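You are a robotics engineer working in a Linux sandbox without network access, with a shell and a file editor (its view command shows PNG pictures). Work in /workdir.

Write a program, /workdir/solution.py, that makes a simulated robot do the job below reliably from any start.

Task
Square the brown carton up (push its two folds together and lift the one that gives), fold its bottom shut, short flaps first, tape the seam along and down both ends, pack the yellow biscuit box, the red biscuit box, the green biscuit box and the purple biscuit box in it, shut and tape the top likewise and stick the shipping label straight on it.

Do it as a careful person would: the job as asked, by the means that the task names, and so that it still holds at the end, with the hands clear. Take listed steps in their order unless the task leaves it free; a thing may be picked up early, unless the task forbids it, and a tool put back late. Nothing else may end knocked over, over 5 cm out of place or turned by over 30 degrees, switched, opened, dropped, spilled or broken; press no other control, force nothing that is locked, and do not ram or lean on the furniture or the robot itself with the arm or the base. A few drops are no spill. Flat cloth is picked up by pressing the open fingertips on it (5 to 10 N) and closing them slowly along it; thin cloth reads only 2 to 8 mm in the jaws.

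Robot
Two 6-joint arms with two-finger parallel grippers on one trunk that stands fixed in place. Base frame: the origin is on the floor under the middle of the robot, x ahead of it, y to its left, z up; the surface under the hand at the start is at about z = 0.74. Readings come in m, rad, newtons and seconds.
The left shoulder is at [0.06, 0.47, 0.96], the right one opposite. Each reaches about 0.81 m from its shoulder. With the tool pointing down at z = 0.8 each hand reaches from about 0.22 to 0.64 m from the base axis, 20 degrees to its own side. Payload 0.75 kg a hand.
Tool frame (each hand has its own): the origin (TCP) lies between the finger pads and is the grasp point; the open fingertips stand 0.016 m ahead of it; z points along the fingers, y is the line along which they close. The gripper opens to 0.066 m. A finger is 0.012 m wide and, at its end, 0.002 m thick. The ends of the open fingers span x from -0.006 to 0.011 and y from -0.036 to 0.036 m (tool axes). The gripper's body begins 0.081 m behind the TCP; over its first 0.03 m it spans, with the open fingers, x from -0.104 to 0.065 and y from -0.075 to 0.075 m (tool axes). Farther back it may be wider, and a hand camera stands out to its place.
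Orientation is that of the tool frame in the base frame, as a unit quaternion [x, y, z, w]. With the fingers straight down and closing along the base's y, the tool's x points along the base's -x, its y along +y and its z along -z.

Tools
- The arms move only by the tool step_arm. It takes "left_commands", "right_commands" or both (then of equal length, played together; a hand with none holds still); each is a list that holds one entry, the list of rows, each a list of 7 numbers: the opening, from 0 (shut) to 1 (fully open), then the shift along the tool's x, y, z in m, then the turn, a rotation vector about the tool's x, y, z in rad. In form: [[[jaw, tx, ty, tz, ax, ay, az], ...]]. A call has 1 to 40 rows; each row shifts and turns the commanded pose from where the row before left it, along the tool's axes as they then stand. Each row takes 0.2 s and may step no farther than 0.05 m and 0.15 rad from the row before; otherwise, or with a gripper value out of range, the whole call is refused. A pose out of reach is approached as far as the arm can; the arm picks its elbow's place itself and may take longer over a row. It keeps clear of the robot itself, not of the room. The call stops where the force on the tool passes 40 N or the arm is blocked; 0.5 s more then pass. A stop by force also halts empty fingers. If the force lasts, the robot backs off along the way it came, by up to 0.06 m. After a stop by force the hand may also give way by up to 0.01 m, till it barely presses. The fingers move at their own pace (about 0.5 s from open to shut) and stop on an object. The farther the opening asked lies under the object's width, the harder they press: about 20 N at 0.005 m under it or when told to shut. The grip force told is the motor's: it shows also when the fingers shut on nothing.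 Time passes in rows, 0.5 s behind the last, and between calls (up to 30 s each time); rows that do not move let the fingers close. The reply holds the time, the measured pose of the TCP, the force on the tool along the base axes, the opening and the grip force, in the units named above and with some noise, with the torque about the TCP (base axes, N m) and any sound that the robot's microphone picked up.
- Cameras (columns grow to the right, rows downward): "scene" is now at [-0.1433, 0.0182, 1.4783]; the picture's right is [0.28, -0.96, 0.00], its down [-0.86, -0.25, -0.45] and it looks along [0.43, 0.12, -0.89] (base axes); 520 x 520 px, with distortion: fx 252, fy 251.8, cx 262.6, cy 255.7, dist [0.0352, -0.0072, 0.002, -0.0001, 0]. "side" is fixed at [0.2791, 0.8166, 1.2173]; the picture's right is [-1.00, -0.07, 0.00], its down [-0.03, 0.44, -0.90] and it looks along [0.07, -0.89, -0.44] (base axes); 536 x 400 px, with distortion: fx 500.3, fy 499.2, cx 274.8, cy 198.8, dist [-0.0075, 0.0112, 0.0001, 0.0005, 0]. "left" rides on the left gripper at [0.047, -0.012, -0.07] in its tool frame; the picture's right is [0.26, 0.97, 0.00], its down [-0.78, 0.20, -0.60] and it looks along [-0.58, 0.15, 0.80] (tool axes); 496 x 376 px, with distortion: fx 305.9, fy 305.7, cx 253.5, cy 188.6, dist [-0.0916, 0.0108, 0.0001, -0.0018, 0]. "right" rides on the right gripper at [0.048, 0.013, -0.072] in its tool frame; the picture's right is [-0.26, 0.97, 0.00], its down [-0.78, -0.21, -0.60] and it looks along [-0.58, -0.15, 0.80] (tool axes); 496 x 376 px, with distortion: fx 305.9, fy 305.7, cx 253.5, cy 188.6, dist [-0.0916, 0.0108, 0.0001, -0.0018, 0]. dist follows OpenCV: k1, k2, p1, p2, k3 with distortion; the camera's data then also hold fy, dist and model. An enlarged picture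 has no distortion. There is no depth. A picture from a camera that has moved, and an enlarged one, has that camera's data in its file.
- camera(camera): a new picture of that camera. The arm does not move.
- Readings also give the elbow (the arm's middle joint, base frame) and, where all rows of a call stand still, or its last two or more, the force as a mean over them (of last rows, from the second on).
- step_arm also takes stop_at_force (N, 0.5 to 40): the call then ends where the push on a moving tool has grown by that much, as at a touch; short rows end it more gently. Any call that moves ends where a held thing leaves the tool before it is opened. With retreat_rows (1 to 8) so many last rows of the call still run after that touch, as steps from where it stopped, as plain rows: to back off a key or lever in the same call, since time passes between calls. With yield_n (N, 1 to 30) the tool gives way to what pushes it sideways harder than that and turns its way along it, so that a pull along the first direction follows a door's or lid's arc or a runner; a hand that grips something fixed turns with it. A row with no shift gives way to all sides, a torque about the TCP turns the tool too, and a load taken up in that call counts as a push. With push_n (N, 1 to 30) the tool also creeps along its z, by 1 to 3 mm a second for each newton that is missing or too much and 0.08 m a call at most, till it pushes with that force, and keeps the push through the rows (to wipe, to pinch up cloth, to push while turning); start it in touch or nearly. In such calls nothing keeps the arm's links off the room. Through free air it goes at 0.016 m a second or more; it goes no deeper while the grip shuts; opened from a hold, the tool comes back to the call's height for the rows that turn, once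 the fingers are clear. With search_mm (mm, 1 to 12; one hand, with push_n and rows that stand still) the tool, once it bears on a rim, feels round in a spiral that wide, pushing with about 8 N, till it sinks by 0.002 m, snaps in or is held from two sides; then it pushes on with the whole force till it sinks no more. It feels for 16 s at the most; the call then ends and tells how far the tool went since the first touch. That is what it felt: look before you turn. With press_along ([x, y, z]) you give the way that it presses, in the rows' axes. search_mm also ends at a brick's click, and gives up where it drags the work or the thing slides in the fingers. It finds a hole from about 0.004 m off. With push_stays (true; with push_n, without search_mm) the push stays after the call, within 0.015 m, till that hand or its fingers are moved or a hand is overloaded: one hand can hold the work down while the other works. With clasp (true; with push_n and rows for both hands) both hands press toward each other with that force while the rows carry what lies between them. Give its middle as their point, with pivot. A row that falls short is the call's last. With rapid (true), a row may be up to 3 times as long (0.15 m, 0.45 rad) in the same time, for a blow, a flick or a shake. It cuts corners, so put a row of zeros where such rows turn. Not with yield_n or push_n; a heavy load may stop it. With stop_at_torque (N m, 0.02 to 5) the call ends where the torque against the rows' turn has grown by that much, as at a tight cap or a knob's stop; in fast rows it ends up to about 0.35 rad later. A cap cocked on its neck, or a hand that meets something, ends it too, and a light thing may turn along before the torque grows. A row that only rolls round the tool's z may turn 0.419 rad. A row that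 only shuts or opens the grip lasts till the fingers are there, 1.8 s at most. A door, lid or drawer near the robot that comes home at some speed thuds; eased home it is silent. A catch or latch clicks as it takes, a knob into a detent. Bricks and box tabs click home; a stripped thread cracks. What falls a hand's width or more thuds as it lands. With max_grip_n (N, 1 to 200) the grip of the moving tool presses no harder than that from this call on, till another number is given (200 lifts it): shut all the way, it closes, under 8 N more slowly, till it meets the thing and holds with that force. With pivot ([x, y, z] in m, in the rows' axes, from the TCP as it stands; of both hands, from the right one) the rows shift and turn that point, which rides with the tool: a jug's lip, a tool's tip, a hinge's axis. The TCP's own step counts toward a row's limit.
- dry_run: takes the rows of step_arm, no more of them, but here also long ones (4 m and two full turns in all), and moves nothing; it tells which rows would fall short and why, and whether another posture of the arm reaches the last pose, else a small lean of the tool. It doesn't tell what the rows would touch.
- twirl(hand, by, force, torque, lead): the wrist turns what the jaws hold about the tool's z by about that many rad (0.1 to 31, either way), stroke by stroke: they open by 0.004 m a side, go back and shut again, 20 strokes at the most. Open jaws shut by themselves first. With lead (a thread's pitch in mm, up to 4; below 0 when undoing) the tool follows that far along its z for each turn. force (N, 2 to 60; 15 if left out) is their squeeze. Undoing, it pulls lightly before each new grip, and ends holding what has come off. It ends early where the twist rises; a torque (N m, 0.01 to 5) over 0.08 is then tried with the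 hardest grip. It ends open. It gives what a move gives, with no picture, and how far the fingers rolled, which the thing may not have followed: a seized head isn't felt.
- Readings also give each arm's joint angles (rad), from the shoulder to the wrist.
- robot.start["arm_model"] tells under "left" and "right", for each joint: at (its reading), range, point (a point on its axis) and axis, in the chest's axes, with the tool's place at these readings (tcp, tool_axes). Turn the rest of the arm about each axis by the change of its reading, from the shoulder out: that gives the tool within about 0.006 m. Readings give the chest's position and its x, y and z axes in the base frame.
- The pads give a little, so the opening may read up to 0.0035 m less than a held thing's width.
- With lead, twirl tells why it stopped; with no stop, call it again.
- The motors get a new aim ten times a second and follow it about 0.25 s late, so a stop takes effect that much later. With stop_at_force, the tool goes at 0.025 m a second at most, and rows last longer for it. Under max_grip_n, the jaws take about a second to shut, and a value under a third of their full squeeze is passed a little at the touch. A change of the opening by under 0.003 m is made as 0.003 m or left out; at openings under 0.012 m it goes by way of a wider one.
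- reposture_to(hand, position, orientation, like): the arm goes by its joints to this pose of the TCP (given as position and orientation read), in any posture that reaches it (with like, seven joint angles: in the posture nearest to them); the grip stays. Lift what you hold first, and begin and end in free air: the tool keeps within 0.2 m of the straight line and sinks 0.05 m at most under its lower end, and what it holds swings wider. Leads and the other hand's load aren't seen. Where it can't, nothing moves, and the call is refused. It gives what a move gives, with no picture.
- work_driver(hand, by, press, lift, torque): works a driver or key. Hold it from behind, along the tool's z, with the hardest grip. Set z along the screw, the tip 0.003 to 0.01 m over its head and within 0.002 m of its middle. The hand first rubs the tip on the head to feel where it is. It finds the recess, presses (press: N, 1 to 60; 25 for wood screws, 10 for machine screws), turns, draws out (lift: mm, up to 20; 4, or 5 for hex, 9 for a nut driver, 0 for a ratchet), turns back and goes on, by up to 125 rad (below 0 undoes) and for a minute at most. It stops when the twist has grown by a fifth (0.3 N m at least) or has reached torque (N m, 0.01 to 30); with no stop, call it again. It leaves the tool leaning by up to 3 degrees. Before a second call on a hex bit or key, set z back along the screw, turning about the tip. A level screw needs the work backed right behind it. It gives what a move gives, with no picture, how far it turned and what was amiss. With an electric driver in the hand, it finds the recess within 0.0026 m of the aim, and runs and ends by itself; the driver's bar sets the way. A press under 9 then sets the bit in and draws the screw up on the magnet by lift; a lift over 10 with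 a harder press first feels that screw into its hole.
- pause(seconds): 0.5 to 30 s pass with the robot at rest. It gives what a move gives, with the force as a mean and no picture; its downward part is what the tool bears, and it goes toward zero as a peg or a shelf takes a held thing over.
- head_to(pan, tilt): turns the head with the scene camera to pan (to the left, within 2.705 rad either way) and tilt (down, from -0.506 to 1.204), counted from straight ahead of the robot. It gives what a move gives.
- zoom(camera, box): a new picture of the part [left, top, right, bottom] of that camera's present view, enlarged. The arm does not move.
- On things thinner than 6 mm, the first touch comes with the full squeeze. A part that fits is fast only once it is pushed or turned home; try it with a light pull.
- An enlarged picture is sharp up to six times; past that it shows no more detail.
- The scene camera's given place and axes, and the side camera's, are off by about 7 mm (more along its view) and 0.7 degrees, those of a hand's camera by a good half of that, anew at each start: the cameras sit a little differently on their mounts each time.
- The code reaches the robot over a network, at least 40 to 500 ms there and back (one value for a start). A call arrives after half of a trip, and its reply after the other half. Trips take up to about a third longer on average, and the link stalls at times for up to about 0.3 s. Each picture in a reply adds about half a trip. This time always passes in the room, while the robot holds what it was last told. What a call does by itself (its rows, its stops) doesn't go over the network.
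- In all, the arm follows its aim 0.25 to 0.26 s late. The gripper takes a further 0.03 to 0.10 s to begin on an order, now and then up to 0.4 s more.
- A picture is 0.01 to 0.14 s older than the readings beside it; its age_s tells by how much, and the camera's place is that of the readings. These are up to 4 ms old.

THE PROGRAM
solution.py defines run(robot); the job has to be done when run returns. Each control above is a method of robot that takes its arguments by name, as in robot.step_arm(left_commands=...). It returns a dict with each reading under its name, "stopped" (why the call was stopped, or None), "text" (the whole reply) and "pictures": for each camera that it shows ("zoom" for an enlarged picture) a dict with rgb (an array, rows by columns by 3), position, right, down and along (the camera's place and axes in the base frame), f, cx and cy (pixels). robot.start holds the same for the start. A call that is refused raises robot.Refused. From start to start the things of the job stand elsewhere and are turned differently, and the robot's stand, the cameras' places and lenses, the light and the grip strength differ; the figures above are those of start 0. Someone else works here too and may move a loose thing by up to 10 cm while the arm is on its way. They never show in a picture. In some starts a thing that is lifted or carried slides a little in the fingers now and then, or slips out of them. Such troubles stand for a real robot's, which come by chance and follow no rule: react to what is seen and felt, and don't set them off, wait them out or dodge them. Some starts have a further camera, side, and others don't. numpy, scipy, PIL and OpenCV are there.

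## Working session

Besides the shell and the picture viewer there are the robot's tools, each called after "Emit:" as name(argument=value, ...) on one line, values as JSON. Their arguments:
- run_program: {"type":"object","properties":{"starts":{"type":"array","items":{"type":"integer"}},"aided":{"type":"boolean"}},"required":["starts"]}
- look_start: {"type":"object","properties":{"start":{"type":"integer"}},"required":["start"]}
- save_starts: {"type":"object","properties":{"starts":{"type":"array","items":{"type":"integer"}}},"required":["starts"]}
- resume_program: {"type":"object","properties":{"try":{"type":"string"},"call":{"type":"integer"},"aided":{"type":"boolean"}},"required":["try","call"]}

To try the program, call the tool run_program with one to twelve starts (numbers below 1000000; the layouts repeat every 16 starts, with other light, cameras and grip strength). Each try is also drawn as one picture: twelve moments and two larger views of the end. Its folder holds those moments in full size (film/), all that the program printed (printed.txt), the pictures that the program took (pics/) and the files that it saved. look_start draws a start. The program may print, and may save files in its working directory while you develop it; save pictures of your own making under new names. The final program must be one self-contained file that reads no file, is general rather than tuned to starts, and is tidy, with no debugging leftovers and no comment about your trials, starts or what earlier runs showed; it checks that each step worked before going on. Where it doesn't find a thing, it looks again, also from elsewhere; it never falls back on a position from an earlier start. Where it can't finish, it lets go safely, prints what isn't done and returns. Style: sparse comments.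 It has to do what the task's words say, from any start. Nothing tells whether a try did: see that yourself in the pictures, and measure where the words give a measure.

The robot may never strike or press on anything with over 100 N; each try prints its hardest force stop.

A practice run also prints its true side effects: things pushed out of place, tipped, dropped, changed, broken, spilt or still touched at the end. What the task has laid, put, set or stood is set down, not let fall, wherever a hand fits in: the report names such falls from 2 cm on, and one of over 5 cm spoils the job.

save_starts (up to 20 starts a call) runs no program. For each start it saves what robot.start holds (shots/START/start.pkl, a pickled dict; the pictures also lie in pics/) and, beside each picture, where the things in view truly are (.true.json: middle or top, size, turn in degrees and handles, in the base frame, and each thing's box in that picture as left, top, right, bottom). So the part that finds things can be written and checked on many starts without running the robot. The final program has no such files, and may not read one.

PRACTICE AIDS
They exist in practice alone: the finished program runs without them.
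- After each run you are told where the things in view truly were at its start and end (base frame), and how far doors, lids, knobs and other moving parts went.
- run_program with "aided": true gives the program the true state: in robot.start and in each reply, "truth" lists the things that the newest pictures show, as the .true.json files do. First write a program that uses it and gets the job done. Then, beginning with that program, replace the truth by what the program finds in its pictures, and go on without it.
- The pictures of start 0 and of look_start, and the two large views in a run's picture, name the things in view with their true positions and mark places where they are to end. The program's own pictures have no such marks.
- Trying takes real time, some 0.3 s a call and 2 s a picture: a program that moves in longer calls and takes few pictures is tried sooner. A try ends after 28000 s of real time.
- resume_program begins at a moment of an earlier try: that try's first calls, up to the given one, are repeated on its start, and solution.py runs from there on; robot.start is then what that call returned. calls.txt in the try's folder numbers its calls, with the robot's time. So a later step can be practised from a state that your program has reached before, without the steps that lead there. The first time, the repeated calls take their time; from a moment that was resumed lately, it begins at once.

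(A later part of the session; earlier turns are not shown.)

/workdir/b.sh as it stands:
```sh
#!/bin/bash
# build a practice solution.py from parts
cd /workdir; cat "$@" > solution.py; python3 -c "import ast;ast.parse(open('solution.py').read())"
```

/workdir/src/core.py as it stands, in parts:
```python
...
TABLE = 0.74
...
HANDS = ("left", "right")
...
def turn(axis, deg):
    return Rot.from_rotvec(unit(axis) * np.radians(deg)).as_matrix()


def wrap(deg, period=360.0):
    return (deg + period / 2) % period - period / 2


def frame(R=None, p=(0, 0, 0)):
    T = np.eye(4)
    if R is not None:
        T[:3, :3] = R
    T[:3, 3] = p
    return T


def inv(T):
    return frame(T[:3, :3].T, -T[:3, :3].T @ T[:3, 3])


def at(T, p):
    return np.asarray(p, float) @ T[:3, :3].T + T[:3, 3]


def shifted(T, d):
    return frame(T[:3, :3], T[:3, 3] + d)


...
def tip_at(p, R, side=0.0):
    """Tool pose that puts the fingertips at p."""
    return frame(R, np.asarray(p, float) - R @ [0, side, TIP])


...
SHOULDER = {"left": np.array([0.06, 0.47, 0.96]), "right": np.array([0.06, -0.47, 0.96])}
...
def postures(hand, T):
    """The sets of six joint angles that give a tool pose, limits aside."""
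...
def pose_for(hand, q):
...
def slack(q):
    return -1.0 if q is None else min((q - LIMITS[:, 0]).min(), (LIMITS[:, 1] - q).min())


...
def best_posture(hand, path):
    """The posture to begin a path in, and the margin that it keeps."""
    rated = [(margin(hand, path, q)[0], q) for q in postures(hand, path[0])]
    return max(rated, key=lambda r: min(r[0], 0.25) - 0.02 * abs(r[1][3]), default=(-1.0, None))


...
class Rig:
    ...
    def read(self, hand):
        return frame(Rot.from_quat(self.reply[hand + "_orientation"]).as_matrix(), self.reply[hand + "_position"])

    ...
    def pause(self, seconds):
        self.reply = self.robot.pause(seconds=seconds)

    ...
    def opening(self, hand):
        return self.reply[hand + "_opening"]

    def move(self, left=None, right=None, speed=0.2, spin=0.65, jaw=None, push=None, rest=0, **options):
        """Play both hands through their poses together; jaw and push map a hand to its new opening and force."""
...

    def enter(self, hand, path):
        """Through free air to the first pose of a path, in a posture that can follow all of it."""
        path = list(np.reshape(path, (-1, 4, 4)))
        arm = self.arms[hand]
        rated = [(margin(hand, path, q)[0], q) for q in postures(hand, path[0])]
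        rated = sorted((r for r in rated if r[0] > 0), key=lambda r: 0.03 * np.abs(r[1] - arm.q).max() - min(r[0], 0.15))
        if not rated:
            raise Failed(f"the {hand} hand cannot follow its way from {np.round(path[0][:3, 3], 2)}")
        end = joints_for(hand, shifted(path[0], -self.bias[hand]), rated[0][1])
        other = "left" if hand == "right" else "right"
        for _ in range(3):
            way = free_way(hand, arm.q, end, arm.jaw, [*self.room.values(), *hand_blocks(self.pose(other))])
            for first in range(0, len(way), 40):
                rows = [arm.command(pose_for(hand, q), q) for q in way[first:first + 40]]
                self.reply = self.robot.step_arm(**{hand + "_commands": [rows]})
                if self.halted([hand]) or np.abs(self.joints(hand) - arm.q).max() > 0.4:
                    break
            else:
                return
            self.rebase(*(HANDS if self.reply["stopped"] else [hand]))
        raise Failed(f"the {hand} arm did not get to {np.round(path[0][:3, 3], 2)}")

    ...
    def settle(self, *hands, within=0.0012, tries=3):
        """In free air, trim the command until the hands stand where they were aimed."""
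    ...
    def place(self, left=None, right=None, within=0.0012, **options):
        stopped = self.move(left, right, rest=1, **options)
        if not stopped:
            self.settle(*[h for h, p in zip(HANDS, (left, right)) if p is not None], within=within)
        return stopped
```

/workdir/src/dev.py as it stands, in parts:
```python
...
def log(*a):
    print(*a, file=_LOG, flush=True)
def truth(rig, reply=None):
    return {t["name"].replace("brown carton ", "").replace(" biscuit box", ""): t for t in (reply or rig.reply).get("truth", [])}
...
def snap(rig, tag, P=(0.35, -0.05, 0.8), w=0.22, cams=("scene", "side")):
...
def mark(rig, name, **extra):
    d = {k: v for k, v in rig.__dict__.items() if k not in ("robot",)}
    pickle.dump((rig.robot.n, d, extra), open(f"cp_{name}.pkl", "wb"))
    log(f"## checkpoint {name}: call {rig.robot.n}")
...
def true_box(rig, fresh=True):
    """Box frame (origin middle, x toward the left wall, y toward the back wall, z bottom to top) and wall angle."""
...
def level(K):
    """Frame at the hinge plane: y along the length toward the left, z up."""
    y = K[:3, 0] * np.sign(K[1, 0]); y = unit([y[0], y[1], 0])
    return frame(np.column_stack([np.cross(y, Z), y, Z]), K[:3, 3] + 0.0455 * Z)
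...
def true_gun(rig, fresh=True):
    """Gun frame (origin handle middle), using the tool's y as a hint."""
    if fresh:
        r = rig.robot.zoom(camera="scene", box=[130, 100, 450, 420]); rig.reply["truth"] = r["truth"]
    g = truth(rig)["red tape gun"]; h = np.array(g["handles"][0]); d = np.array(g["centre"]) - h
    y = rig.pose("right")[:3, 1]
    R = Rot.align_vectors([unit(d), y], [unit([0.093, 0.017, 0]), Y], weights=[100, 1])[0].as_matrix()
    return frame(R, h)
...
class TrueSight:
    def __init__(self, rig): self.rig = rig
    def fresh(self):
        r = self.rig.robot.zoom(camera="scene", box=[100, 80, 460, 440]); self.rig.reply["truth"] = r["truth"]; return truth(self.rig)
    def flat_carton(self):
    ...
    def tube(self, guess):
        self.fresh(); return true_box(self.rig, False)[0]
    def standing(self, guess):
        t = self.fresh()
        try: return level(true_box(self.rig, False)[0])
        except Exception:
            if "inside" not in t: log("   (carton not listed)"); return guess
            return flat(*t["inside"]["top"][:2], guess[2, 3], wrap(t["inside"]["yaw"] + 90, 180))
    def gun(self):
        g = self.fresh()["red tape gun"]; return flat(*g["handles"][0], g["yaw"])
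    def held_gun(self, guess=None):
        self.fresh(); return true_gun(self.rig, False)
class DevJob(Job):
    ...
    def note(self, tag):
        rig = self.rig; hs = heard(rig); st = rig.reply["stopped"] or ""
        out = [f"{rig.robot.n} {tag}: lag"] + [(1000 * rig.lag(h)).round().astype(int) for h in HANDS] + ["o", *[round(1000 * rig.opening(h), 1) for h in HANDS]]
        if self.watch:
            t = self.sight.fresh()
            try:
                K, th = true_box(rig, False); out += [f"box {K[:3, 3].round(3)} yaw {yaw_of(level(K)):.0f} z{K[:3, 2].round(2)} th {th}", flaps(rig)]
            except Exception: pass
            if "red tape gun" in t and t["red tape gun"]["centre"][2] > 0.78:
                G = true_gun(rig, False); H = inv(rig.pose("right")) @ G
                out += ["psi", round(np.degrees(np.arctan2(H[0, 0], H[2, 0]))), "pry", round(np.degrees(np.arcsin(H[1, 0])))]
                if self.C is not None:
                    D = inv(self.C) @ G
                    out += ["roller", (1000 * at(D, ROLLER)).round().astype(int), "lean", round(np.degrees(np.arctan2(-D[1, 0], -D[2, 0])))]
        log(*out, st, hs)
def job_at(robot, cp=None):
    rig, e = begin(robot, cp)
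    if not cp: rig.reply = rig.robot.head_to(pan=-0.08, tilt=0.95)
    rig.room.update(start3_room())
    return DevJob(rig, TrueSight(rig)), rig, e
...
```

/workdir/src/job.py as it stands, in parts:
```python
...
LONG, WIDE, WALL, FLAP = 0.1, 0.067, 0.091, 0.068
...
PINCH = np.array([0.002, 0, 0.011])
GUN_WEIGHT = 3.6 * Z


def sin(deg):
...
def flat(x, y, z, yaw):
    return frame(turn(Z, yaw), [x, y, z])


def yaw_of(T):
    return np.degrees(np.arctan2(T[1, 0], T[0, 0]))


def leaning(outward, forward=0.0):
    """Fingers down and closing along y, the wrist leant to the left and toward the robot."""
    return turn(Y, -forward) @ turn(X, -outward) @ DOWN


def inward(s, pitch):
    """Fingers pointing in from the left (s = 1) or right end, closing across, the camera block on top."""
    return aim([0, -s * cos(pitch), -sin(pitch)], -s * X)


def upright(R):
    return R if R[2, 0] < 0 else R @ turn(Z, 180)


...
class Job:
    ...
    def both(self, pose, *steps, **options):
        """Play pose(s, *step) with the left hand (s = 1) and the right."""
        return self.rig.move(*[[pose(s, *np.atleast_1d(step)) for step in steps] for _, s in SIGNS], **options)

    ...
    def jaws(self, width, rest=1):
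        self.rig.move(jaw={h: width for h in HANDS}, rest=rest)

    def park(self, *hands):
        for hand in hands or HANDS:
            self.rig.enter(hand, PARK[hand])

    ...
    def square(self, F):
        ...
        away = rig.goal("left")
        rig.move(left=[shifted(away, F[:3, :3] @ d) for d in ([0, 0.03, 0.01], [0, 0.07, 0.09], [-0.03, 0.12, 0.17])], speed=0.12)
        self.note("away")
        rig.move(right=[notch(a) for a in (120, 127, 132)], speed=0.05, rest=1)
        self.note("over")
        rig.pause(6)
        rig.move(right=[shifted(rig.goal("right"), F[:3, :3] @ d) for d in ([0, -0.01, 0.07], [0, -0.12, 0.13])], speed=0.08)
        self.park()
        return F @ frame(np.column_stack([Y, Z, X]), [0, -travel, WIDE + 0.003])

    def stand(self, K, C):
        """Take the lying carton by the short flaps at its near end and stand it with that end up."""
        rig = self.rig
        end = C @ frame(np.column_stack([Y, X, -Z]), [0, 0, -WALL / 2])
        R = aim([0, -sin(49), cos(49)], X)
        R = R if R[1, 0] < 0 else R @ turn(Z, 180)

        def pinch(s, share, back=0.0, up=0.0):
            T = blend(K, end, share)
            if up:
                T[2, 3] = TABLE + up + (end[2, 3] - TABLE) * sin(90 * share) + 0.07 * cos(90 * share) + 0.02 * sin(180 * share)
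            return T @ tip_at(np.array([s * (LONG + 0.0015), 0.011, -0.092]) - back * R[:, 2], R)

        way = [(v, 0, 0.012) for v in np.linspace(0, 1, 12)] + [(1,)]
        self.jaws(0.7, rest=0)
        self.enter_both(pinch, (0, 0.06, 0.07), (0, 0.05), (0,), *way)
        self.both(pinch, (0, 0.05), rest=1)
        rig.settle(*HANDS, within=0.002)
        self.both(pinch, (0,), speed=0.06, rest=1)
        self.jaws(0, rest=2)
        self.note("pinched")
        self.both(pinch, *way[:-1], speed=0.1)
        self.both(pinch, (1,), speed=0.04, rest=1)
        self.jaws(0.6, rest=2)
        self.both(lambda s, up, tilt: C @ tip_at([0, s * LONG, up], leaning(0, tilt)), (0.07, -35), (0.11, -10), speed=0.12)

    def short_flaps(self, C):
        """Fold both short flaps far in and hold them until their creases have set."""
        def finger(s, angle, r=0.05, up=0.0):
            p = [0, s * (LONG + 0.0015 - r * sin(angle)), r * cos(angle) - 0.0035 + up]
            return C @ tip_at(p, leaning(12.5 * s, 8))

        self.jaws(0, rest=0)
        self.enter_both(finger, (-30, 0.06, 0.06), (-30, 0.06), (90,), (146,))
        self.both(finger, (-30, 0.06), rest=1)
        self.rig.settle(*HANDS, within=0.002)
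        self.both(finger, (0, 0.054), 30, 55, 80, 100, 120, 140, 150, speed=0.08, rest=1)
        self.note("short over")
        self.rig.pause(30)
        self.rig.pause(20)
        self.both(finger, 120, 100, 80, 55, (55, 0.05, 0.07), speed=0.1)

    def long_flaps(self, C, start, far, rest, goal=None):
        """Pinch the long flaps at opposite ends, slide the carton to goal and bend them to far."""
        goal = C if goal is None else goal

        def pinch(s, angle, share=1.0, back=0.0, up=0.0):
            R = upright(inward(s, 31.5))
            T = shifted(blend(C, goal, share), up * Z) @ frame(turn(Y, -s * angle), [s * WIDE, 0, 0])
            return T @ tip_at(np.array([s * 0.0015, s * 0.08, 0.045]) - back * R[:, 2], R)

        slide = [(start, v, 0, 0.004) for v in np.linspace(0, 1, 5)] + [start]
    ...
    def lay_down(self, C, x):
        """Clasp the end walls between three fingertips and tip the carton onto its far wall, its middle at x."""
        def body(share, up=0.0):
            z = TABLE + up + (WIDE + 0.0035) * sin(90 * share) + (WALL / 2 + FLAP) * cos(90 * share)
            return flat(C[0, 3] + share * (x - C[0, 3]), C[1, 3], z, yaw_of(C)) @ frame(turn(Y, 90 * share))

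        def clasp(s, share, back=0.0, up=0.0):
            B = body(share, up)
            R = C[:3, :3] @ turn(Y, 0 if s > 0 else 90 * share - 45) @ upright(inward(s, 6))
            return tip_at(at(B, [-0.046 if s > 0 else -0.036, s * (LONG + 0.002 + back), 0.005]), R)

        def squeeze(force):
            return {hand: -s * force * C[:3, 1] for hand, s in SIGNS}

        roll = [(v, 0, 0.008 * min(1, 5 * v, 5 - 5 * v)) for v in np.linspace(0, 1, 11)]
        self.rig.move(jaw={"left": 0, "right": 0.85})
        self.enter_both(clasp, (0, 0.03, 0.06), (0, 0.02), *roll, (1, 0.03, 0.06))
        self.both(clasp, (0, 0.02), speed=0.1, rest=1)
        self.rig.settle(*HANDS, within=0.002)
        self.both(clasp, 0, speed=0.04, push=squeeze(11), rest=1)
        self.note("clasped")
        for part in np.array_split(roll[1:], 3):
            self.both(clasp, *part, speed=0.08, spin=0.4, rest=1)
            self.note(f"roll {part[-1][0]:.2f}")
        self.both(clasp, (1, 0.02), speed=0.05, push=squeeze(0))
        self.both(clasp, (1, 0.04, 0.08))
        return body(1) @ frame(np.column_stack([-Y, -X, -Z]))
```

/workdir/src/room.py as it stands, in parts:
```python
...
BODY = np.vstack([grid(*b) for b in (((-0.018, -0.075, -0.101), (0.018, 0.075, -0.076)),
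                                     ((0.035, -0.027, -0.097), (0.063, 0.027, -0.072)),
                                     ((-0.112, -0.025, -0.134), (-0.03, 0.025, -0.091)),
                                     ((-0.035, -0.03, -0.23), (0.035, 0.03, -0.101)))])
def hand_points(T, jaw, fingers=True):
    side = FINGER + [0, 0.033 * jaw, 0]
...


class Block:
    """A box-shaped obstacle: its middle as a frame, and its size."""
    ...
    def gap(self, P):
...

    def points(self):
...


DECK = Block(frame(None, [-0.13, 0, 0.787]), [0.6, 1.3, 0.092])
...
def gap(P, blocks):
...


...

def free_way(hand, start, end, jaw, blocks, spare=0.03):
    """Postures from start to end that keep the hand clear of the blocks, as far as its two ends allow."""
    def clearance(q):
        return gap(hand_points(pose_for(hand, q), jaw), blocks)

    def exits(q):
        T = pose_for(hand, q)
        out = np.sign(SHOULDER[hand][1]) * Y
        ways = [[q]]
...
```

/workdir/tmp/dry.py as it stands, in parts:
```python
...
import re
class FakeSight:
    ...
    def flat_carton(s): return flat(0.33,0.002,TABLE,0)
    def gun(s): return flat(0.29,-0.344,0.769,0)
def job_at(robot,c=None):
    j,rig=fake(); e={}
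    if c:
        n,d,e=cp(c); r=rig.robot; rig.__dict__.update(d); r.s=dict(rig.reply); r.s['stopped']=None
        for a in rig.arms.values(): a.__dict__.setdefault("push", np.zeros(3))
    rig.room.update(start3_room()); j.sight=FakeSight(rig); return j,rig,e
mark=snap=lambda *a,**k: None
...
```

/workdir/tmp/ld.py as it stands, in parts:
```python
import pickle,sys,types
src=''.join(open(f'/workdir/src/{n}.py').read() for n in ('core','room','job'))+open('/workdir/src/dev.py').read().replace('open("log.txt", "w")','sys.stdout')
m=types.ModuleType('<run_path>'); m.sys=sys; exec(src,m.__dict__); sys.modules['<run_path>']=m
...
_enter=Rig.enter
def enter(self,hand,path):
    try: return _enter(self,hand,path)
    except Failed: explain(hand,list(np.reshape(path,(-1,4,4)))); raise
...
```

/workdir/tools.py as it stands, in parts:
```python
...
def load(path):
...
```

View /workdir/tmp/m.png

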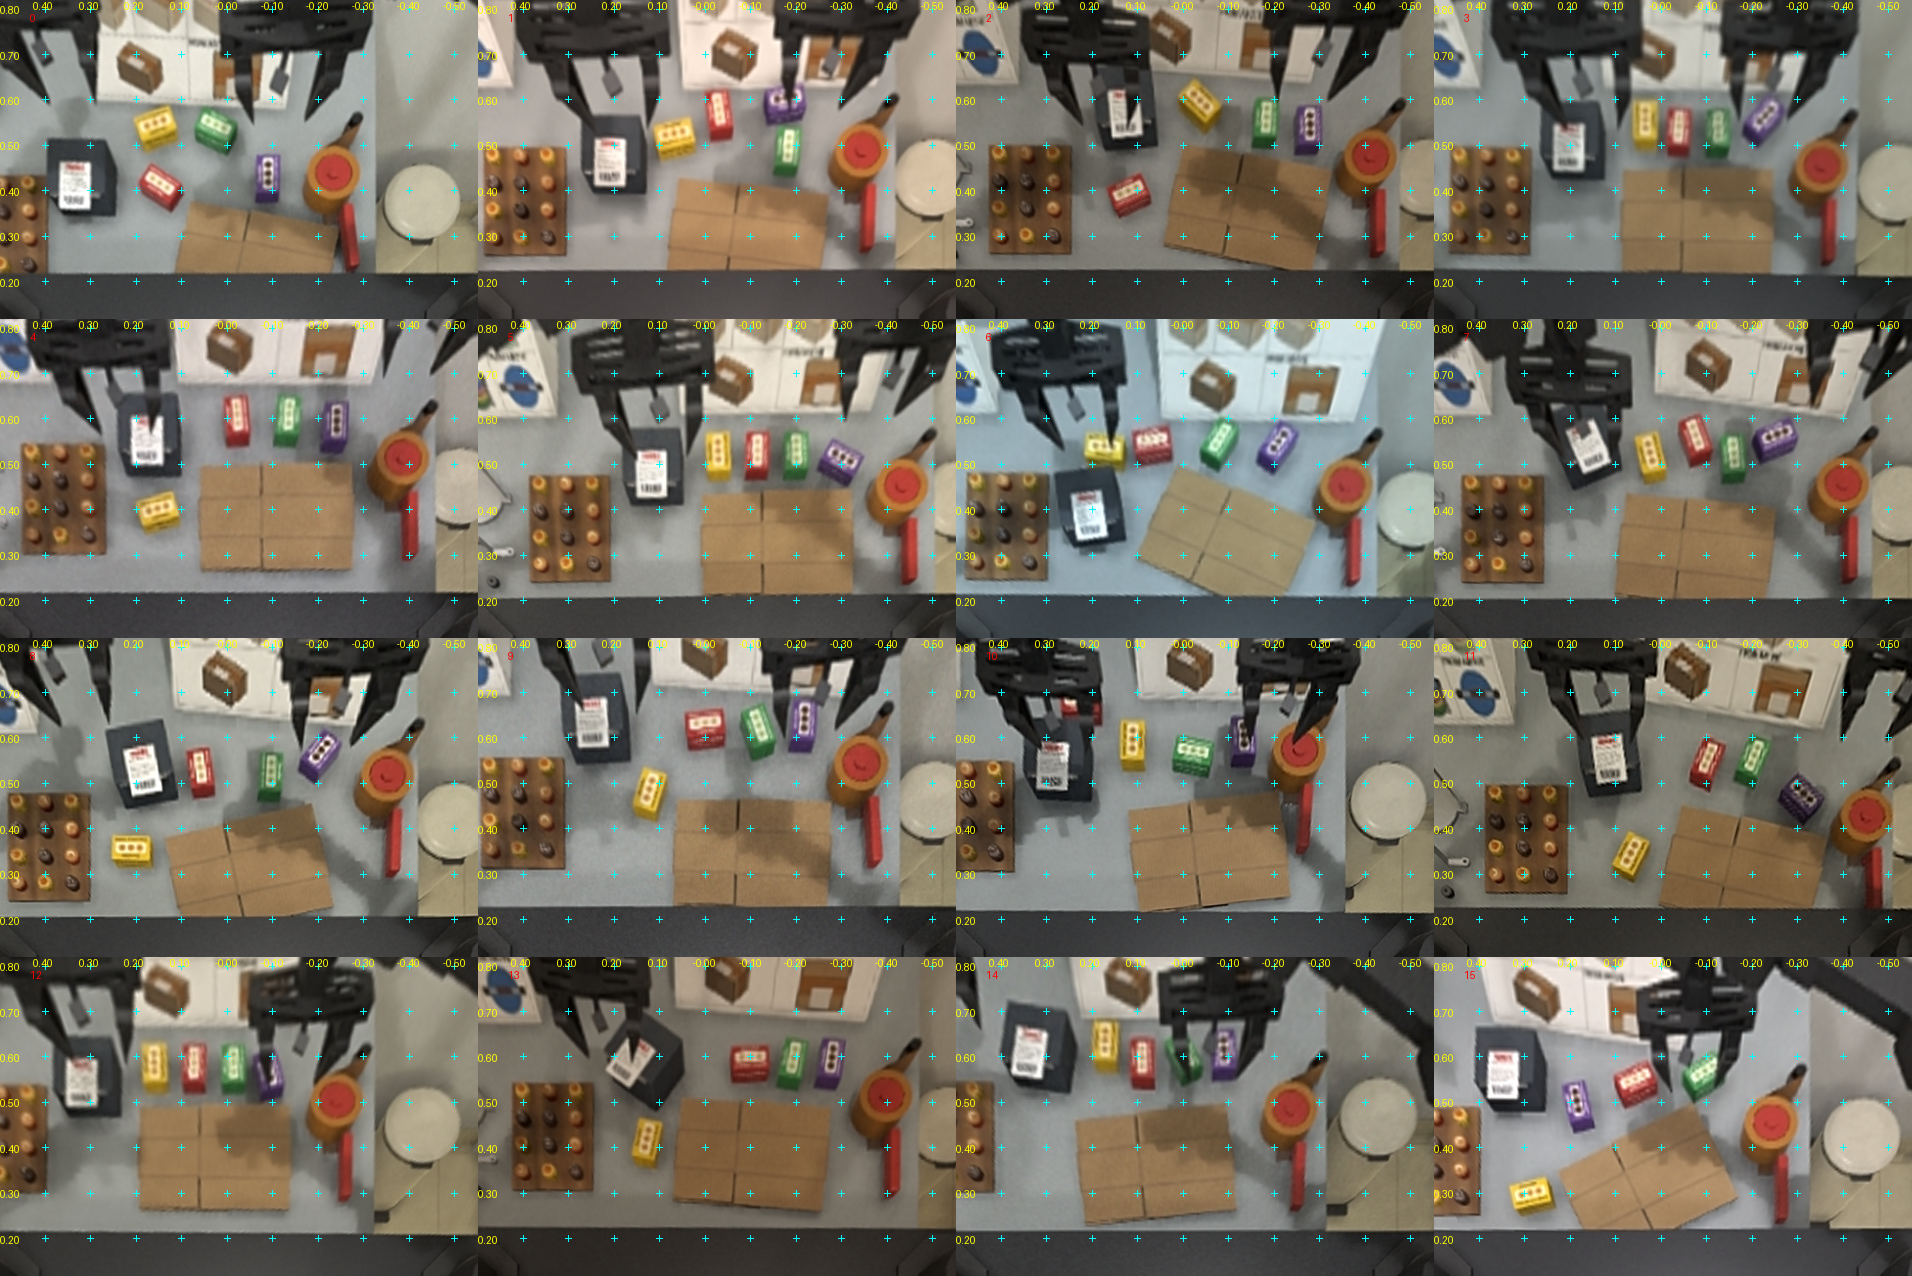

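```bash
cd /workdir && cat > tmp/lays.py <<'E'
import json,glob
GUNS={0:(.27,-.25),1:(.31,-.335),2:(.31,-.41),3:(.29,-.344),4:(.34,-.39),5:(.29,-.43),6:(.29,-.36),7:(.29,-.39),8:(.34,-.35),9:(.36,-.335),10:(.39,-.245),11:(.26,-.44),12:(.34,-.245),13:(.35,-.39),14:(.32,-.24),15:(.28,-.25)}
FEED={3:(.471,.2,0),9:(.58,.235,0),12:(.52,.30,0),15:(.53,.32,0)}
BOARD={0:.59,1:.62,2:.66,3:.62,4:.68,5:.61,6:.60,7:.62,8:.65,9:.69,10:.68,11:.65,12:.67,13:.68,14:.68,15:.63}
FLAT={6:(.355,.0,-24),12:(.38,.097,0),14:(.35,.13,8)}
def layout(s):
    T={}
    for f in glob.glob(f'/workdir/shots/{s}/pics/*.true.json'):
        for t in json.load(open(f))['things']: T[t['name']]=t
    boxes={n.split()[0]:flat(*t['centre'][:2],TABLE+.0165,t['yaw']) for n,t in T.items() if n.endswith('biscuit box')}
    f=T.get('label feeder'); f=(*f['centre'][:2],f['yaw']+90) if f else FEED[s]
    g=T.get('red tape gun'); G=flat(*g['handles'][0],g['yaw']) if g else flat(*GUNS[s],0.769,0)
    c=T.get('brown carton'); c=(*c['centre'][:2],c['yaw']+90) if c else FLAT[s]
    return dict(boxes=boxes,feeder=flat(*f[:2],.7775,f[2]),gun=G,board=BOARD[s],flat=flat(*c[:2],TABLE,c[2]))
def room_of(L):
    r={'deck':DECK,'feeder':Block(L['feeder']@frame(None,[-.012,0,0]),[.145,.118,.075]),
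       'handle':Block(L['gun'],[.12,.03,.03]),'gun':Block(L['gun']@frame(None,[.155,.017,0]),[.185,.125,.058]),
       'board':Block(frame(turn(Y,15),[L['board'],-.05,TABLE])@frame(None,[.02,0,.17]),[.04,.6,.34])}
    r.update({n:Block(B,[.08,.05,.033]) for n,B in L['boxes'].items()})
    return r
E
cat > tmp/t4.py <<'E'
exec(open('tmp/ld.py').read()); exec(open('tmp/lays.py').read())
def grasps(B,room,name):
    out=[]
    obs=[b for n,b in room.items() if n!=name]
    for e in (0,180):
        for a in (10,15,20,25,30,38,45):
            for b in (0,-12,12,-24,24):
                for u in (0.018,0,-0.018):
                    T=B@frame(turn(Z,e))@tip_at([u,0,0.0025],turn(X,b)@leaning(0,a))
                    for h in HANDS:
                        if max((slack(q) for q in postures(h,T)),default=-1)<0.04: continue
                        P=hand_points(T,1); 
                        if min(b_.gap(P) for b_ in obs)>0.006 and min(b_.gap(P[:len(BODY)]) for b_ in obs)>0.015: out.append((abs(a-18)+1.5*abs(b)+600*(0.018-u),h[0],a,b,u))
    return min(out,default=None)
for s in range(16):
    L=layout(s); row=[]
    for cx in (None,0.265):
        room=room_of(L)
        if cx:
            cy=np.clip((L['gun'][1,3]+L['feeder'][1,3])/2,-0.06,0.03)
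            room['c']=Block(flat(cx,cy,.821,0),[.14,.206,.162]); room['f']=Block(frame(turn(Y,40),[cx+.068,cy,.834])@frame(None,[0,0,.034]),[.004,.2,.068])
        for n,B in L['boxes'].items():
            g=grasps(B,room,n); row.append(f"{n[0]}:"+(f"{g[1]}{g[2]},{g[3]},{1000*g[4]:.0f}" if g else "--").ljust(13))
        row.append('|')
    print(f"{s:2d}",*row)
E
time python3 tmp/t4.py
```

```text
 0 y:l20,0,18      r:l20,0,18      g:l20,12,18     p:r20,0,18      | y:l20,0,18      r:l25,-24,18    g:l20,12,18     p:r30,-12,18    |
 1 y:l10,0,18      r:r30,0,18      g:r20,0,18      p:r20,-12,18    | y:l10,0,18      r:r30,0,18      g:r20,0,18      p:r20,-12,18    |
 2 y:r30,0,18      r:l20,0,18      g:r20,0,18      p:r20,0,18      | y:r30,0,18      r:l15,0,18      g:r20,0,18      p:r20,0,18      |
 3 y:--            r:r20,12,18     g:r20,0,18      p:r20,0,18      | y:--            r:r20,12,18     g:r20,0,18      p:r20,0,18      |
 4 y:l20,12,18     r:r45,0,18      g:r20,0,18      p:r20,0,18      | y:l15,-12,18    r:r45,0,18      g:r20,0,18      p:r20,0,18      |
 5 y:r20,0,18      r:r20,0,18      g:r20,0,18      p:r20,0,18      | y:r20,0,18      r:r20,0,18      g:r20,0,18      p:r20,0,18      |
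 6 y:l20,0,18      r:l20,0,18      g:r20,12,18     p:r20,0,18      | y:l20,0,18      r:l20,0,18      g:r20,12,18     p:r20,0,18      |
 7 y:r25,0,0       r:r20,0,18      g:r20,0,18      p:r20,0,18      | y:r25,0,0       r:r20,0,18      g:r20,0,18      p:r20,0,18      |
 8 y:l20,0,18      r:l38,12,18     g:r20,0,18      p:r20,0,18      | y:l20,0,18      r:l38,12,18     g:r20,0,18      p:r20,0,18      |
 9 y:l20,0,18      r:l30,24,18     g:r20,0,18      p:r20,-12,18    | y:l20,0,18      r:l30,24,18     g:r20,0,18      p:r20,-12,18    |
10 y:l20,0,18      r:--            g:r30,0,18      p:r15,0,18      | y:l20,0,18      r:--            g:r30,0,18      p:r15,0,18      |
11 y:l20,0,18      r:r20,0,18      g:r20,0,18      p:r20,0,18      | y:--            r:r20,0,18      g:r20,0,18      p:r20,0,18      |
12 y:l20,0,18      r:l25,0,18      g:r38,0,-18     p:r20,0,18      | y:l20,0,18      r:l25,0,18      g:r38,0,-18     p:r20,0,18      |
13 y:l20,0,18      r:r30,0,18      g:r20,0,18      p:r10,12,18     | y:l20,0,18      r:r30,0,18      g:r20,0,18      p:r10,12,18     |
14 y:l20,0,18      r:l25,0,18      g:r38,0,18      p:r25,0,18      | y:l20,0,18      r:l25,0,18      g:r38,0,18      p:r25,0,18      |
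15 y:l20,0,18      r:l20,0,18      g:r20,-12,18    p:l20,0,18      | y:l20,0,18      r:l20,0,18      g:r20,-12,18    p:l20,0,18      |
real	0m25.438s
user	0m25.424s
sys	0m0.101s
```

```bash
cd /workdir && python3 - <<'E'
s=open('src/job.py').read()
s=s.replace('''        self.both(pinch, (1,), speed=0.04, rest=1)
        self.jaws(0.6, rest=2)
        self.both(lambda s, up, tilt: C @ tip_at([0, s * LONG, up], leaning(0, tilt)), (0.07, -35), (0.11, -10), speed=0.12)
''','''        self.both(pinch, (1,), speed=0.04, rest=1)

    def let_go_stood(self, C, *hands):
        self.rig.move(jaw={h: 0.6 for h in hands}, push={h: np.zeros(3) for h in hands}, rest=2)
        self.rig.move(**{h: [C @ tip_at([0.005, s * LONG, up], leaning(0, tilt)) for up, tilt in ((0.07, -35), (0.11, -10))]
                         for h, s in SIGNS if h in hands}, speed=0.12)

    def flare(self, C):
        """While the left hand holds the carton down, bend its far flap outward to make room for packing."""
        rig = self.rig

        def pinch(angle, back=0.0):
            R = upright(inward(-1, 45))
            return C @ frame(turn(Y, angle), [WIDE, 0, 0]) @ tip_at(np.array([0.0015, -0.035, 0.05]) - back * R[:, 2], R)

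        bend = [pinch(a) for a in np.linspace(0, 75, 7)]
        rig.go("right", jaw=0.5)
        rig.enter("right", [pinch(0, 0.05)] + bend + [pinch(40, 0.05)])
        rig.settle("right", within=0.002)
        rig.move(right=bend[0], speed=0.06, push={"left": -10 * Z}, rest=1)
        rig.go("right", jaw=0, rest=2)
        self.note("pinched")
        rig.go("right", bend, spin=0.4, rest=1)
        self.note("bent")
        rig.pause(15)
        rig.go("right", [pinch(55), pinch(40)], spin=0.4, rest=1)
        rig.go("right", jaw=0.4, rest=1)
        rig.go("right", pinch(40, 0.05), speed=0.1)
''')
s=s.replace('''        end = C @ frame(np.column_stack([Y, X, -Z]), [0, 0, -WALL / 2])
''','''        K = K @ frame(np.column_stack([Y, Z, X]))
        end = C @ frame(np.column_stack([Y, X, -Z]), [0, 0, -WALL / 2])
''').replace("return F @ frame(np.column_stack([Y, Z, X]), [0, -travel, WIDE + 0.003])","return F @ frame(None, [0, -travel, WIDE + 0.003])").replace("        return body(1) @ frame(np.column_stack([-Y, -X, -Z]))","        return body(1) @ frame(turn(Y, -90))")
open('src/job.py','w').write(s)
s=open('src/dev.py').read()
s=s.replace("self.fresh(); return true_box(self.rig, False)[0]","self.fresh(); return shifted(level(true_box(self.rig, False)[0]), -0.0455 * Z)")
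s=s.replace('''    def gun(self):''','''    def boxes(self):
        return {n: flat(*t["centre"], t["yaw"]) for n, t in self.fresh().items() if n in ("yellow", "red", "green", "purple")}
    def gun(self):''')
open('src/dev.py','w').write(s)
E
cat > src/exp.py <<'E'
def go(robot):
    j, rig, e = job_at(robot, "069_start3/cp_lying.pkl"); G = e["G"]
    K = shifted(level(e["K"]), -0.0455 * Z)
    rig.room["carton"] = Block(K @ frame(None, [-0.034, 0, 0]), [0.162, 0.206, 0.14])
    E = flat(0.27, -0.01, TABLE + WALL + 0.003, 0)
    j.stand(K, E); j.note("stood"); j.let_go_stood(E, "right")
    rig.room["carton"] = Block(shifted(E, -0.013 * Z), [0.14, 0.206, 0.162])
    E = j.sight.standing(E); mark(rig, "up", C=E, G=G)
    snap(rig, "up", P=(0.31, -0.03, 0.85), w=0.25)
    j.flare(E); j.note("flared"); j.let_go_stood(E, "left"); j.park(); j.note("parked")
    E = j.sight.standing(E); mark(rig, "flared", C=E, G=G)
    snap(rig, "flared", P=(0.31, -0.03, 0.85), w=0.25)
E
python3 tmp/dry.py | tail -4 && ./b.sh src/core.py src/room.py src/job.py src/dev.py src/exp.py
```

```text
deck gap 5 right 0.014 [ 0.235 -0.11   0.834] [ 0.654  0.046 -0.755] [-0.753 -0.053 -0.656]
deck gap 6 left 0.014 [0.221 0.092 0.834] [ 0.654  0.046 -0.755] [-0.753 -0.053 -0.656]
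deck gap 6 right 0.014 [ 0.235 -0.11   0.834] [ 0.654  0.046 -0.755] [-0.753 -0.053 -0.656]
dry ok
```

Emit:
resume_program(try="069_start3", call=233, aided=true)

```text
start 3: the program ran to its end; ended at 466 s after 39 calls; force stops 0; side effects: none; picture: runs/070_start3/film.png
truly, at the start (base frame, m): brown carton middle [0.33, 0.002, 0.742], turned -90.0 degrees; yellow biscuit box middle [0.529, 0.051, 0.756], turned -179.0 degrees; brown carton inside top [0.29, 0.002, 0.811], turned -90.0 degrees; red biscuit box middle [0.515, -0.021, 0.756], turned -1.0 degrees; green biscuit box middle [0.515, -0.105, 0.756], turned 1.0 degrees; purple biscuit box middle [0.541, -0.204, 0.756], turned 139.0 degrees; shipping label middle [0.433, 0.2, 0.815], turned -90.0 degrees; brown carton back wall middle [0.33, -0.132, 0.75], turned to 178.0 degrees (shut 90.0, open 0.0); brown carton right wall middle [0.33, -0.165, 0.744], turned to 2.0 degrees (shut 90.0, open 0.0); brown carton back bottom flap middle [0.25, -0.132, 0.75], turned to 0.0 degrees (shut 90.0, open 0.0); brown carton back top flap middle [0.41, -0.132, 0.75], turned to 0.0 degrees (shut 90.0, open 0.0); brown carton right bottom flap middle [0.254, -0.165, 0.744], turned to -0.0 degrees (shut 90.0, open 0.0); brown carton right top flap middle [0.406, -0.165, 0.744], turned to -0.0 degrees (shut 90.0, open 0.0); brown carton left bottom flap middle [0.254, 0.035, 0.748], turned to 0.0 degrees (shut 90.0, open 0.0); brown carton front bottom flap middle [0.25, 0.002, 0.742], turned to 0.0 degrees (shut 90.0, open 0.0); red tape gun middle [0.383, -0.327, 0.769], turned 0.0 degrees
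truly, at the end (base frame, m): brown carton middle [0.347, -0.009, 0.787], turned -88.0 degrees; yellow biscuit box middle [0.529, 0.051, 0.756], turned -179.0 degrees; red biscuit box middle [0.515, -0.021, 0.756], turned -1.0 degrees; green biscuit box middle [0.515, -0.105, 0.756], turned 1.0 degrees; purple biscuit box middle [0.541, -0.204, 0.756], turned 139.0 degrees; shipping label middle [0.433, 0.2, 0.815], turned -90.0 degrees; chocolate tart middle [0.283, 0.337, 0.759], turned -90.0 degrees; baked pineapple tart middle [0.283, 0.395, 0.759], turned 4.0 degrees; cashew cookie middle [0.283, 0.453, 0.759], turned -90.0 degrees; cashew cookie middle [0.341, 0.337, 0.759], turned 4.0 degrees; chocolate tart middle [0.341, 0.395, 0.759], turned -43.0 degrees; baked pineapple tart middle [0.341, 0.453, 0.759], turned 51.0 degrees; tart board middle [0.37, 0.395, 0.744], turned -90.0 degrees; cashew cookie middle [0.399, 0.337, 0.759], turned 51.0 degrees; chocolate tart middle [0.399, 0.395, 0.759], turned 51.0 degrees; brown carton right top flap middle [0.282, -0.115, 0.864], turned to 0.2 degrees (shut 90.0, open 0.0)
truly, parts that move: brown carton back wall turns from 90 (shut) to 0 (open) degrees: 178 at the start, 92 to 178 on the way, 92 at the end; brown carton right wall turns from 90 (shut) to 0 (open) degrees: 2 at the start, 2 to 88 on the way, 88 at the end; brown carton back bottom flap turns from 90 (shut) to 0 (open) degrees: 0 at the start, 0 to 90.1 on the way, 90.1 at the end; brown carton back top flap turns from 90 (shut) to 0 (open) degrees: 0 at the start, 0 to 1.2 on the way, 1.2 at the end; brown carton right bottom flap turns from 90 (shut) to 0 (open) degrees: -0 at the start, -0 to 90 on the way, 89.8 at the end; brown carton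 right top flap turns from 90 (shut) to 0 (open) degrees: -0 at the start, -1.7 to 0.4 on the way, 0.2 at the end; brown carton left bottom flap turns from 90 (shut) to 0 (open) degrees: 0 at the start, 0 to 90 on the way, 89.8 at the end; brown carton front bottom flap turns from 90 (shut) to 0 (open) degrees: 0 at the start, 0 to 90.4 on the way, 90.2 at the end
```

```bash
cd /workdir && ./L 4 450 's*.png'
```

```text
runs/070_start3
241 pinched: lag [ 0 3 -1] [-1 -5 -1] o 2.7 2.7 box [ 0.333 -0.003 0.812] yaw 5 z[-1. -0.09 0. ] bb=90 fb=90 lb=90 rb=90 bt=1 ft=-1 rt=-2 
244 stood: lag [-4 -2 0] [-1 1 1] o 2.3 2.7 box [ 0.276 -0.012 0.788] yaw 1 z[ 0.01 -0. 1. ] lb=90 rb=90 bt=1 ft=-1 
## checkpoint up: call 248
256 pinched: lag [-3 -2 0] [ 2 -1 1] o 2.3 2.3 box [ 0.276 -0.013 0.788] yaw 1 z[ 0. -0. 1.] fb=90 lb=90 rb=90 bt=1 ft=-1 
258 bent: lag [-3 -2 0] [ 4 -2 1] o 2.7 2.7 box [ 0.278 -0.013 0.788] yaw 2 z[ 0. -0. 1.] fb=90 lb=90 rb=90 bt=1 ft=-73 lt=-1 
263 flared: lag [-3 -2 1] [0 1 3] o 2.7 26.5 box [ 0.278 -0.013 0.787] yaw 2 bb=90 fb=90 lb=90 bt=1 ft=-40 lt=-1 
268 parked: lag [ 3 1 -1] [ 2 2 -2] o 39.8 26.5 
 (carton not listed)
## checkpoint flared: call 270
```

View /workdir/tmp/m.png

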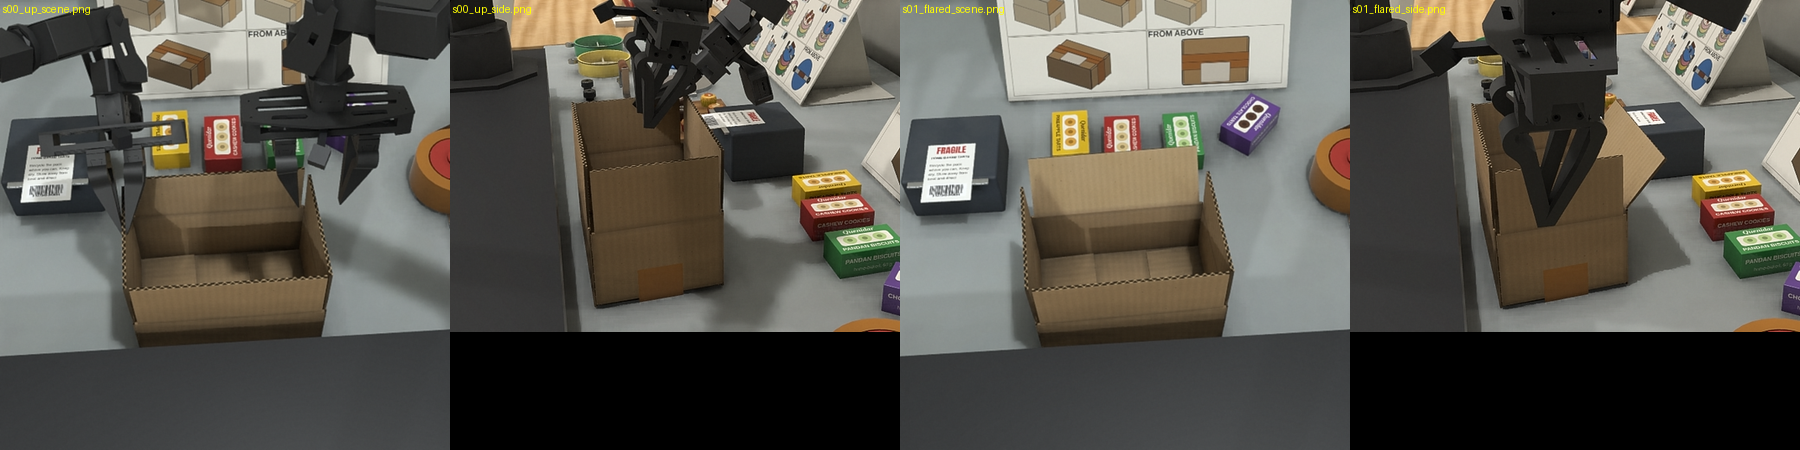

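```bash
cd /workdir && python3 - <<'E'
s=open('src/room.py').read()
s=s.replace("def free_way(hand, start, end, jaw, blocks, spare=0.03):","def free_way(hand, start, end, shape, blocks, spare=0.03):").replace("gap(hand_points(pose_for(hand, q), jaw), blocks)","gap(at(pose_for(hand, q), shape), blocks)")
open('src/room.py','w').write(s)
s=open('src/core.py').read()
s=s.replace("    def enter(self, hand, path):","    def enter(self, hand, path, load=np.zeros((0, 3))):").replace("        for _ in range(3):\n            way = free_way(hand, arm.q, end, arm.jaw,","        shape = np.vstack([hand_points(frame(), max(arm.jaw, self.opening(hand) / 0.066)), load])\n        for _ in range(3):\n            way = free_way(hand, arm.q, end, shape,")
open('src/core.py','w').write(s)
s=open('tmp/ld.py').read()
s=s.replace("def enter(self,hand,path):\n    try: return _enter(self,hand,path)","def enter(self,hand,path,**k):\n    try: return _enter(self,hand,path,**k)")
open('tmp/ld.py','w').write(s)
s=open('src/job.py').read()
s=s.replace("GUN_WEIGHT = 3.6 * Z\n","GUN_WEIGHT = 3.6 * Z\nBOX = np.array([0.08, 0.05, 0.033])\n")
s+='''
    def grips(self, name, choices):
        """The hands and ways that can take a box, from choices of (tilt, side tilt, offset along it)."""
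        room = self.rig.room
        others = [b for n, b in room.items() if n != name]
        for tilt, side, offset in choices:
            for end in (0, 180):
                T = room[name].T @ frame(turn(Z, end)) @ tip_at([offset, 0, 0.003], turn(X, side) @ leaning(0, tilt))
                way = [shifted(T, 0.05 * Z - 0.02 * T[:3, 2]), shifted(T, 0.025 * Z), T]
                for hand in sorted(HANDS, key=lambda h: np.linalg.norm(T[:3, 3] - SHOULDER[h])):
                    if max(map(slack, postures(hand, T)), default=-1) > 0.04 and best_posture(hand, way)[0] > 0.04 \\
                            and gap(hand_points(T, 1), others) > 0.004 and gap(at(T, BODY), others) > 0.015:
                        yield hand, way

    def pick(self, name, hand, way):
        rig = self.rig
        rig.go(hand, jaw=1.0)
        rig.enter(hand, way)
        rig.place(**{hand: way[1]}, speed=0.1)
        rig.go(hand, way[2], speed=0.06, rest=1)
        rig.go(hand, jaw=0, rest=1)
        self.note(f"gripped {name}")
        held = inv(way[2]) @ rig.room.pop(name).T
        rig.go(hand, way[::-1], speed=0.1)
        return Block(held, BOX).points()

    def put_in(self, C, hand, load, y, floor):
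        rig = self.rig
        side = np.sign(y)
        R = C[:3, :3] @ turn(Z, 6 * side) @ turn(X, 21 * side) @ leaning(0, 18)
        T = tip_at(at(C, [0.036, y, 0]), R)
        T = shifted(T, (floor + 0.003 - at(T, load)[:, 2].min()) * Z)
        way = [shifted(T, C[:3, :3] @ d) for d in ([0, -0.4 * y, TABLE + 0.185 - floor], [0, -0.4 * y, 0.05], [0, -0.1 * y, 0.015], [0, 0, 0])]
        rig.enter(hand, way, load=load)
        rig.settle(hand, within=0.002)
        self.note("above")
        rig.go(hand, way, speed=0.08, rest=1)
        self.note("down")
        self.snap("down")
        rig.go(hand, jaw=0.92, rest=1)
        rig.go(hand, way[::-1], speed=0.1)

    def pack(self, C):
        choices = sorted(((a, b, u) for a in (10, 15, 20, 25, 30) for b in (0, -12, 12) for u in (0.018, 0.008)),
                         key=lambda c: abs(c[0] - 18) + 1.5 * abs(c[1]) - 600 * c[2])
        todo = ["yellow", "red", "green", "purple"]
        for y, floor in ((0.053, 0.0065), (-0.053, 0.0065), (0, 0.004), (0, 0.037)):
            self.rig.room.update({n: Block(B, BOX) for n, B in self.sight.boxes().items() if n in todo})
            name, (hand, way) = next((n, g) for c in choices for n in todo for g in self.grips(n, [c]))
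            self.park(*set(HANDS) - {hand})
            load = self.pick(name, hand, way)
            self.put_in(C, hand, load, y, TABLE + floor)
            todo.remove(name)
            self.note(f"packed {name}")
'''
open('src/job.py','w').write(s)
s=open('src/dev.py').read()
s=s.replace('''    def fresh(self):
        r = self.rig.robot.zoom(camera="scene", box=[100, 80, 460, 440]); self.rig.reply["truth"] = r["truth"]; return truth(self.rig)''','''    def fresh(self, box=(200, 190, 340, 330)):
        r = self.rig.robot.zoom(camera="scene", box=list(box)); self.rig.reply["truth"] = r["truth"]; return truth(self.rig)''')
s=s.replace("self.fresh().items() if n in","self.fresh((150, 110, 400, 360)).items() if n in").replace('g = self.fresh()["red tape gun"]','g = self.fresh((270, 130, 450, 310))["red tape gun"]').replace("self.fresh(); return true_gun(self.rig, False)","self.fresh((170, 80, 460, 370)); return true_gun(self.rig, False)")
s=s.replace('''        log(*out, st, hs)''','''            if getattr(self, "boxes", False):
                out += [f"{n[0]}{(1000 * at(inv(self.C), b['centre'])).round().astype(int)} {wrap(b['yaw'] - yaw_of(self.C), 180):.0f}/{b['tilt']:.0f}" for n, b in t.items() if n in ("yellow", "red", "green", "purple") and b["centre"][0] < 0.4]
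        log(*out, st, hs)
    def snap(self, tag):
        snap(self.rig, tag, P=self.C[:3, 3], w=0.17, cams=("scene",))''')
open('src/dev.py','w').write(s)
s=open('tmp/dry.py').read()
s=s.replace("    def gun(s)","    def boxes(s): return {n:flat(x,y,0.7565,w) for n,(x,y,w) in dict(yellow=(.529,.051,-179),red=(.515,-.021,-1),green=(.515,-.105,1),purple=(.541,-.204,139)).items()}\n    def gun(s)").replace("j.sight=FakeSight(rig);","j.sight=FakeSight(rig); j.snap=lambda t: None;")
open('tmp/dry.py','w').write(s)
E
cat > src/exp.py <<'E'
def go(robot):
    j, rig, e = job_at(robot, "070_start3/cp_flared.pkl"); G = e["G"]
    C = j.C = j.sight.standing(e["C"]); j.boxes = True; log(C[:3, 3], yaw_of(C))
    rig.room["carton"] = Block(shifted(C, -0.013 * Z), [0.14, 0.206, 0.162])
    rig.room["flap"] = Block(C @ frame(turn(Y, 40), [WIDE, 0, 0]) @ frame(None, [0, 0, FLAP / 2]), [0.004, 0.2, FLAP])
    rig.room["board"] = Block(frame(turn(Y, 15), [0.62, -0.05, TABLE]) @ frame(None, [0.02, 0, 0.17]), [0.04, 0.6, 0.34])
    j.pack(C); j.park(); j.note("done")
    C = j.sight.standing(C); mark(rig, "packed", C=C, G=G)
    snap(rig, "packed", P=(0.28, -0.01, 0.8), w=0.15)
E
time python3 tmp/dry.py | tail -4 && ./b.sh src/core.py src/room.py src/job.py src/dev.py src/exp.py
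```

```text
[ 0.276 -0.013  0.833] 0.590096784022572
dry ok
real	0m7.604s
user	0m7.152s
sys	0m0.160s
```

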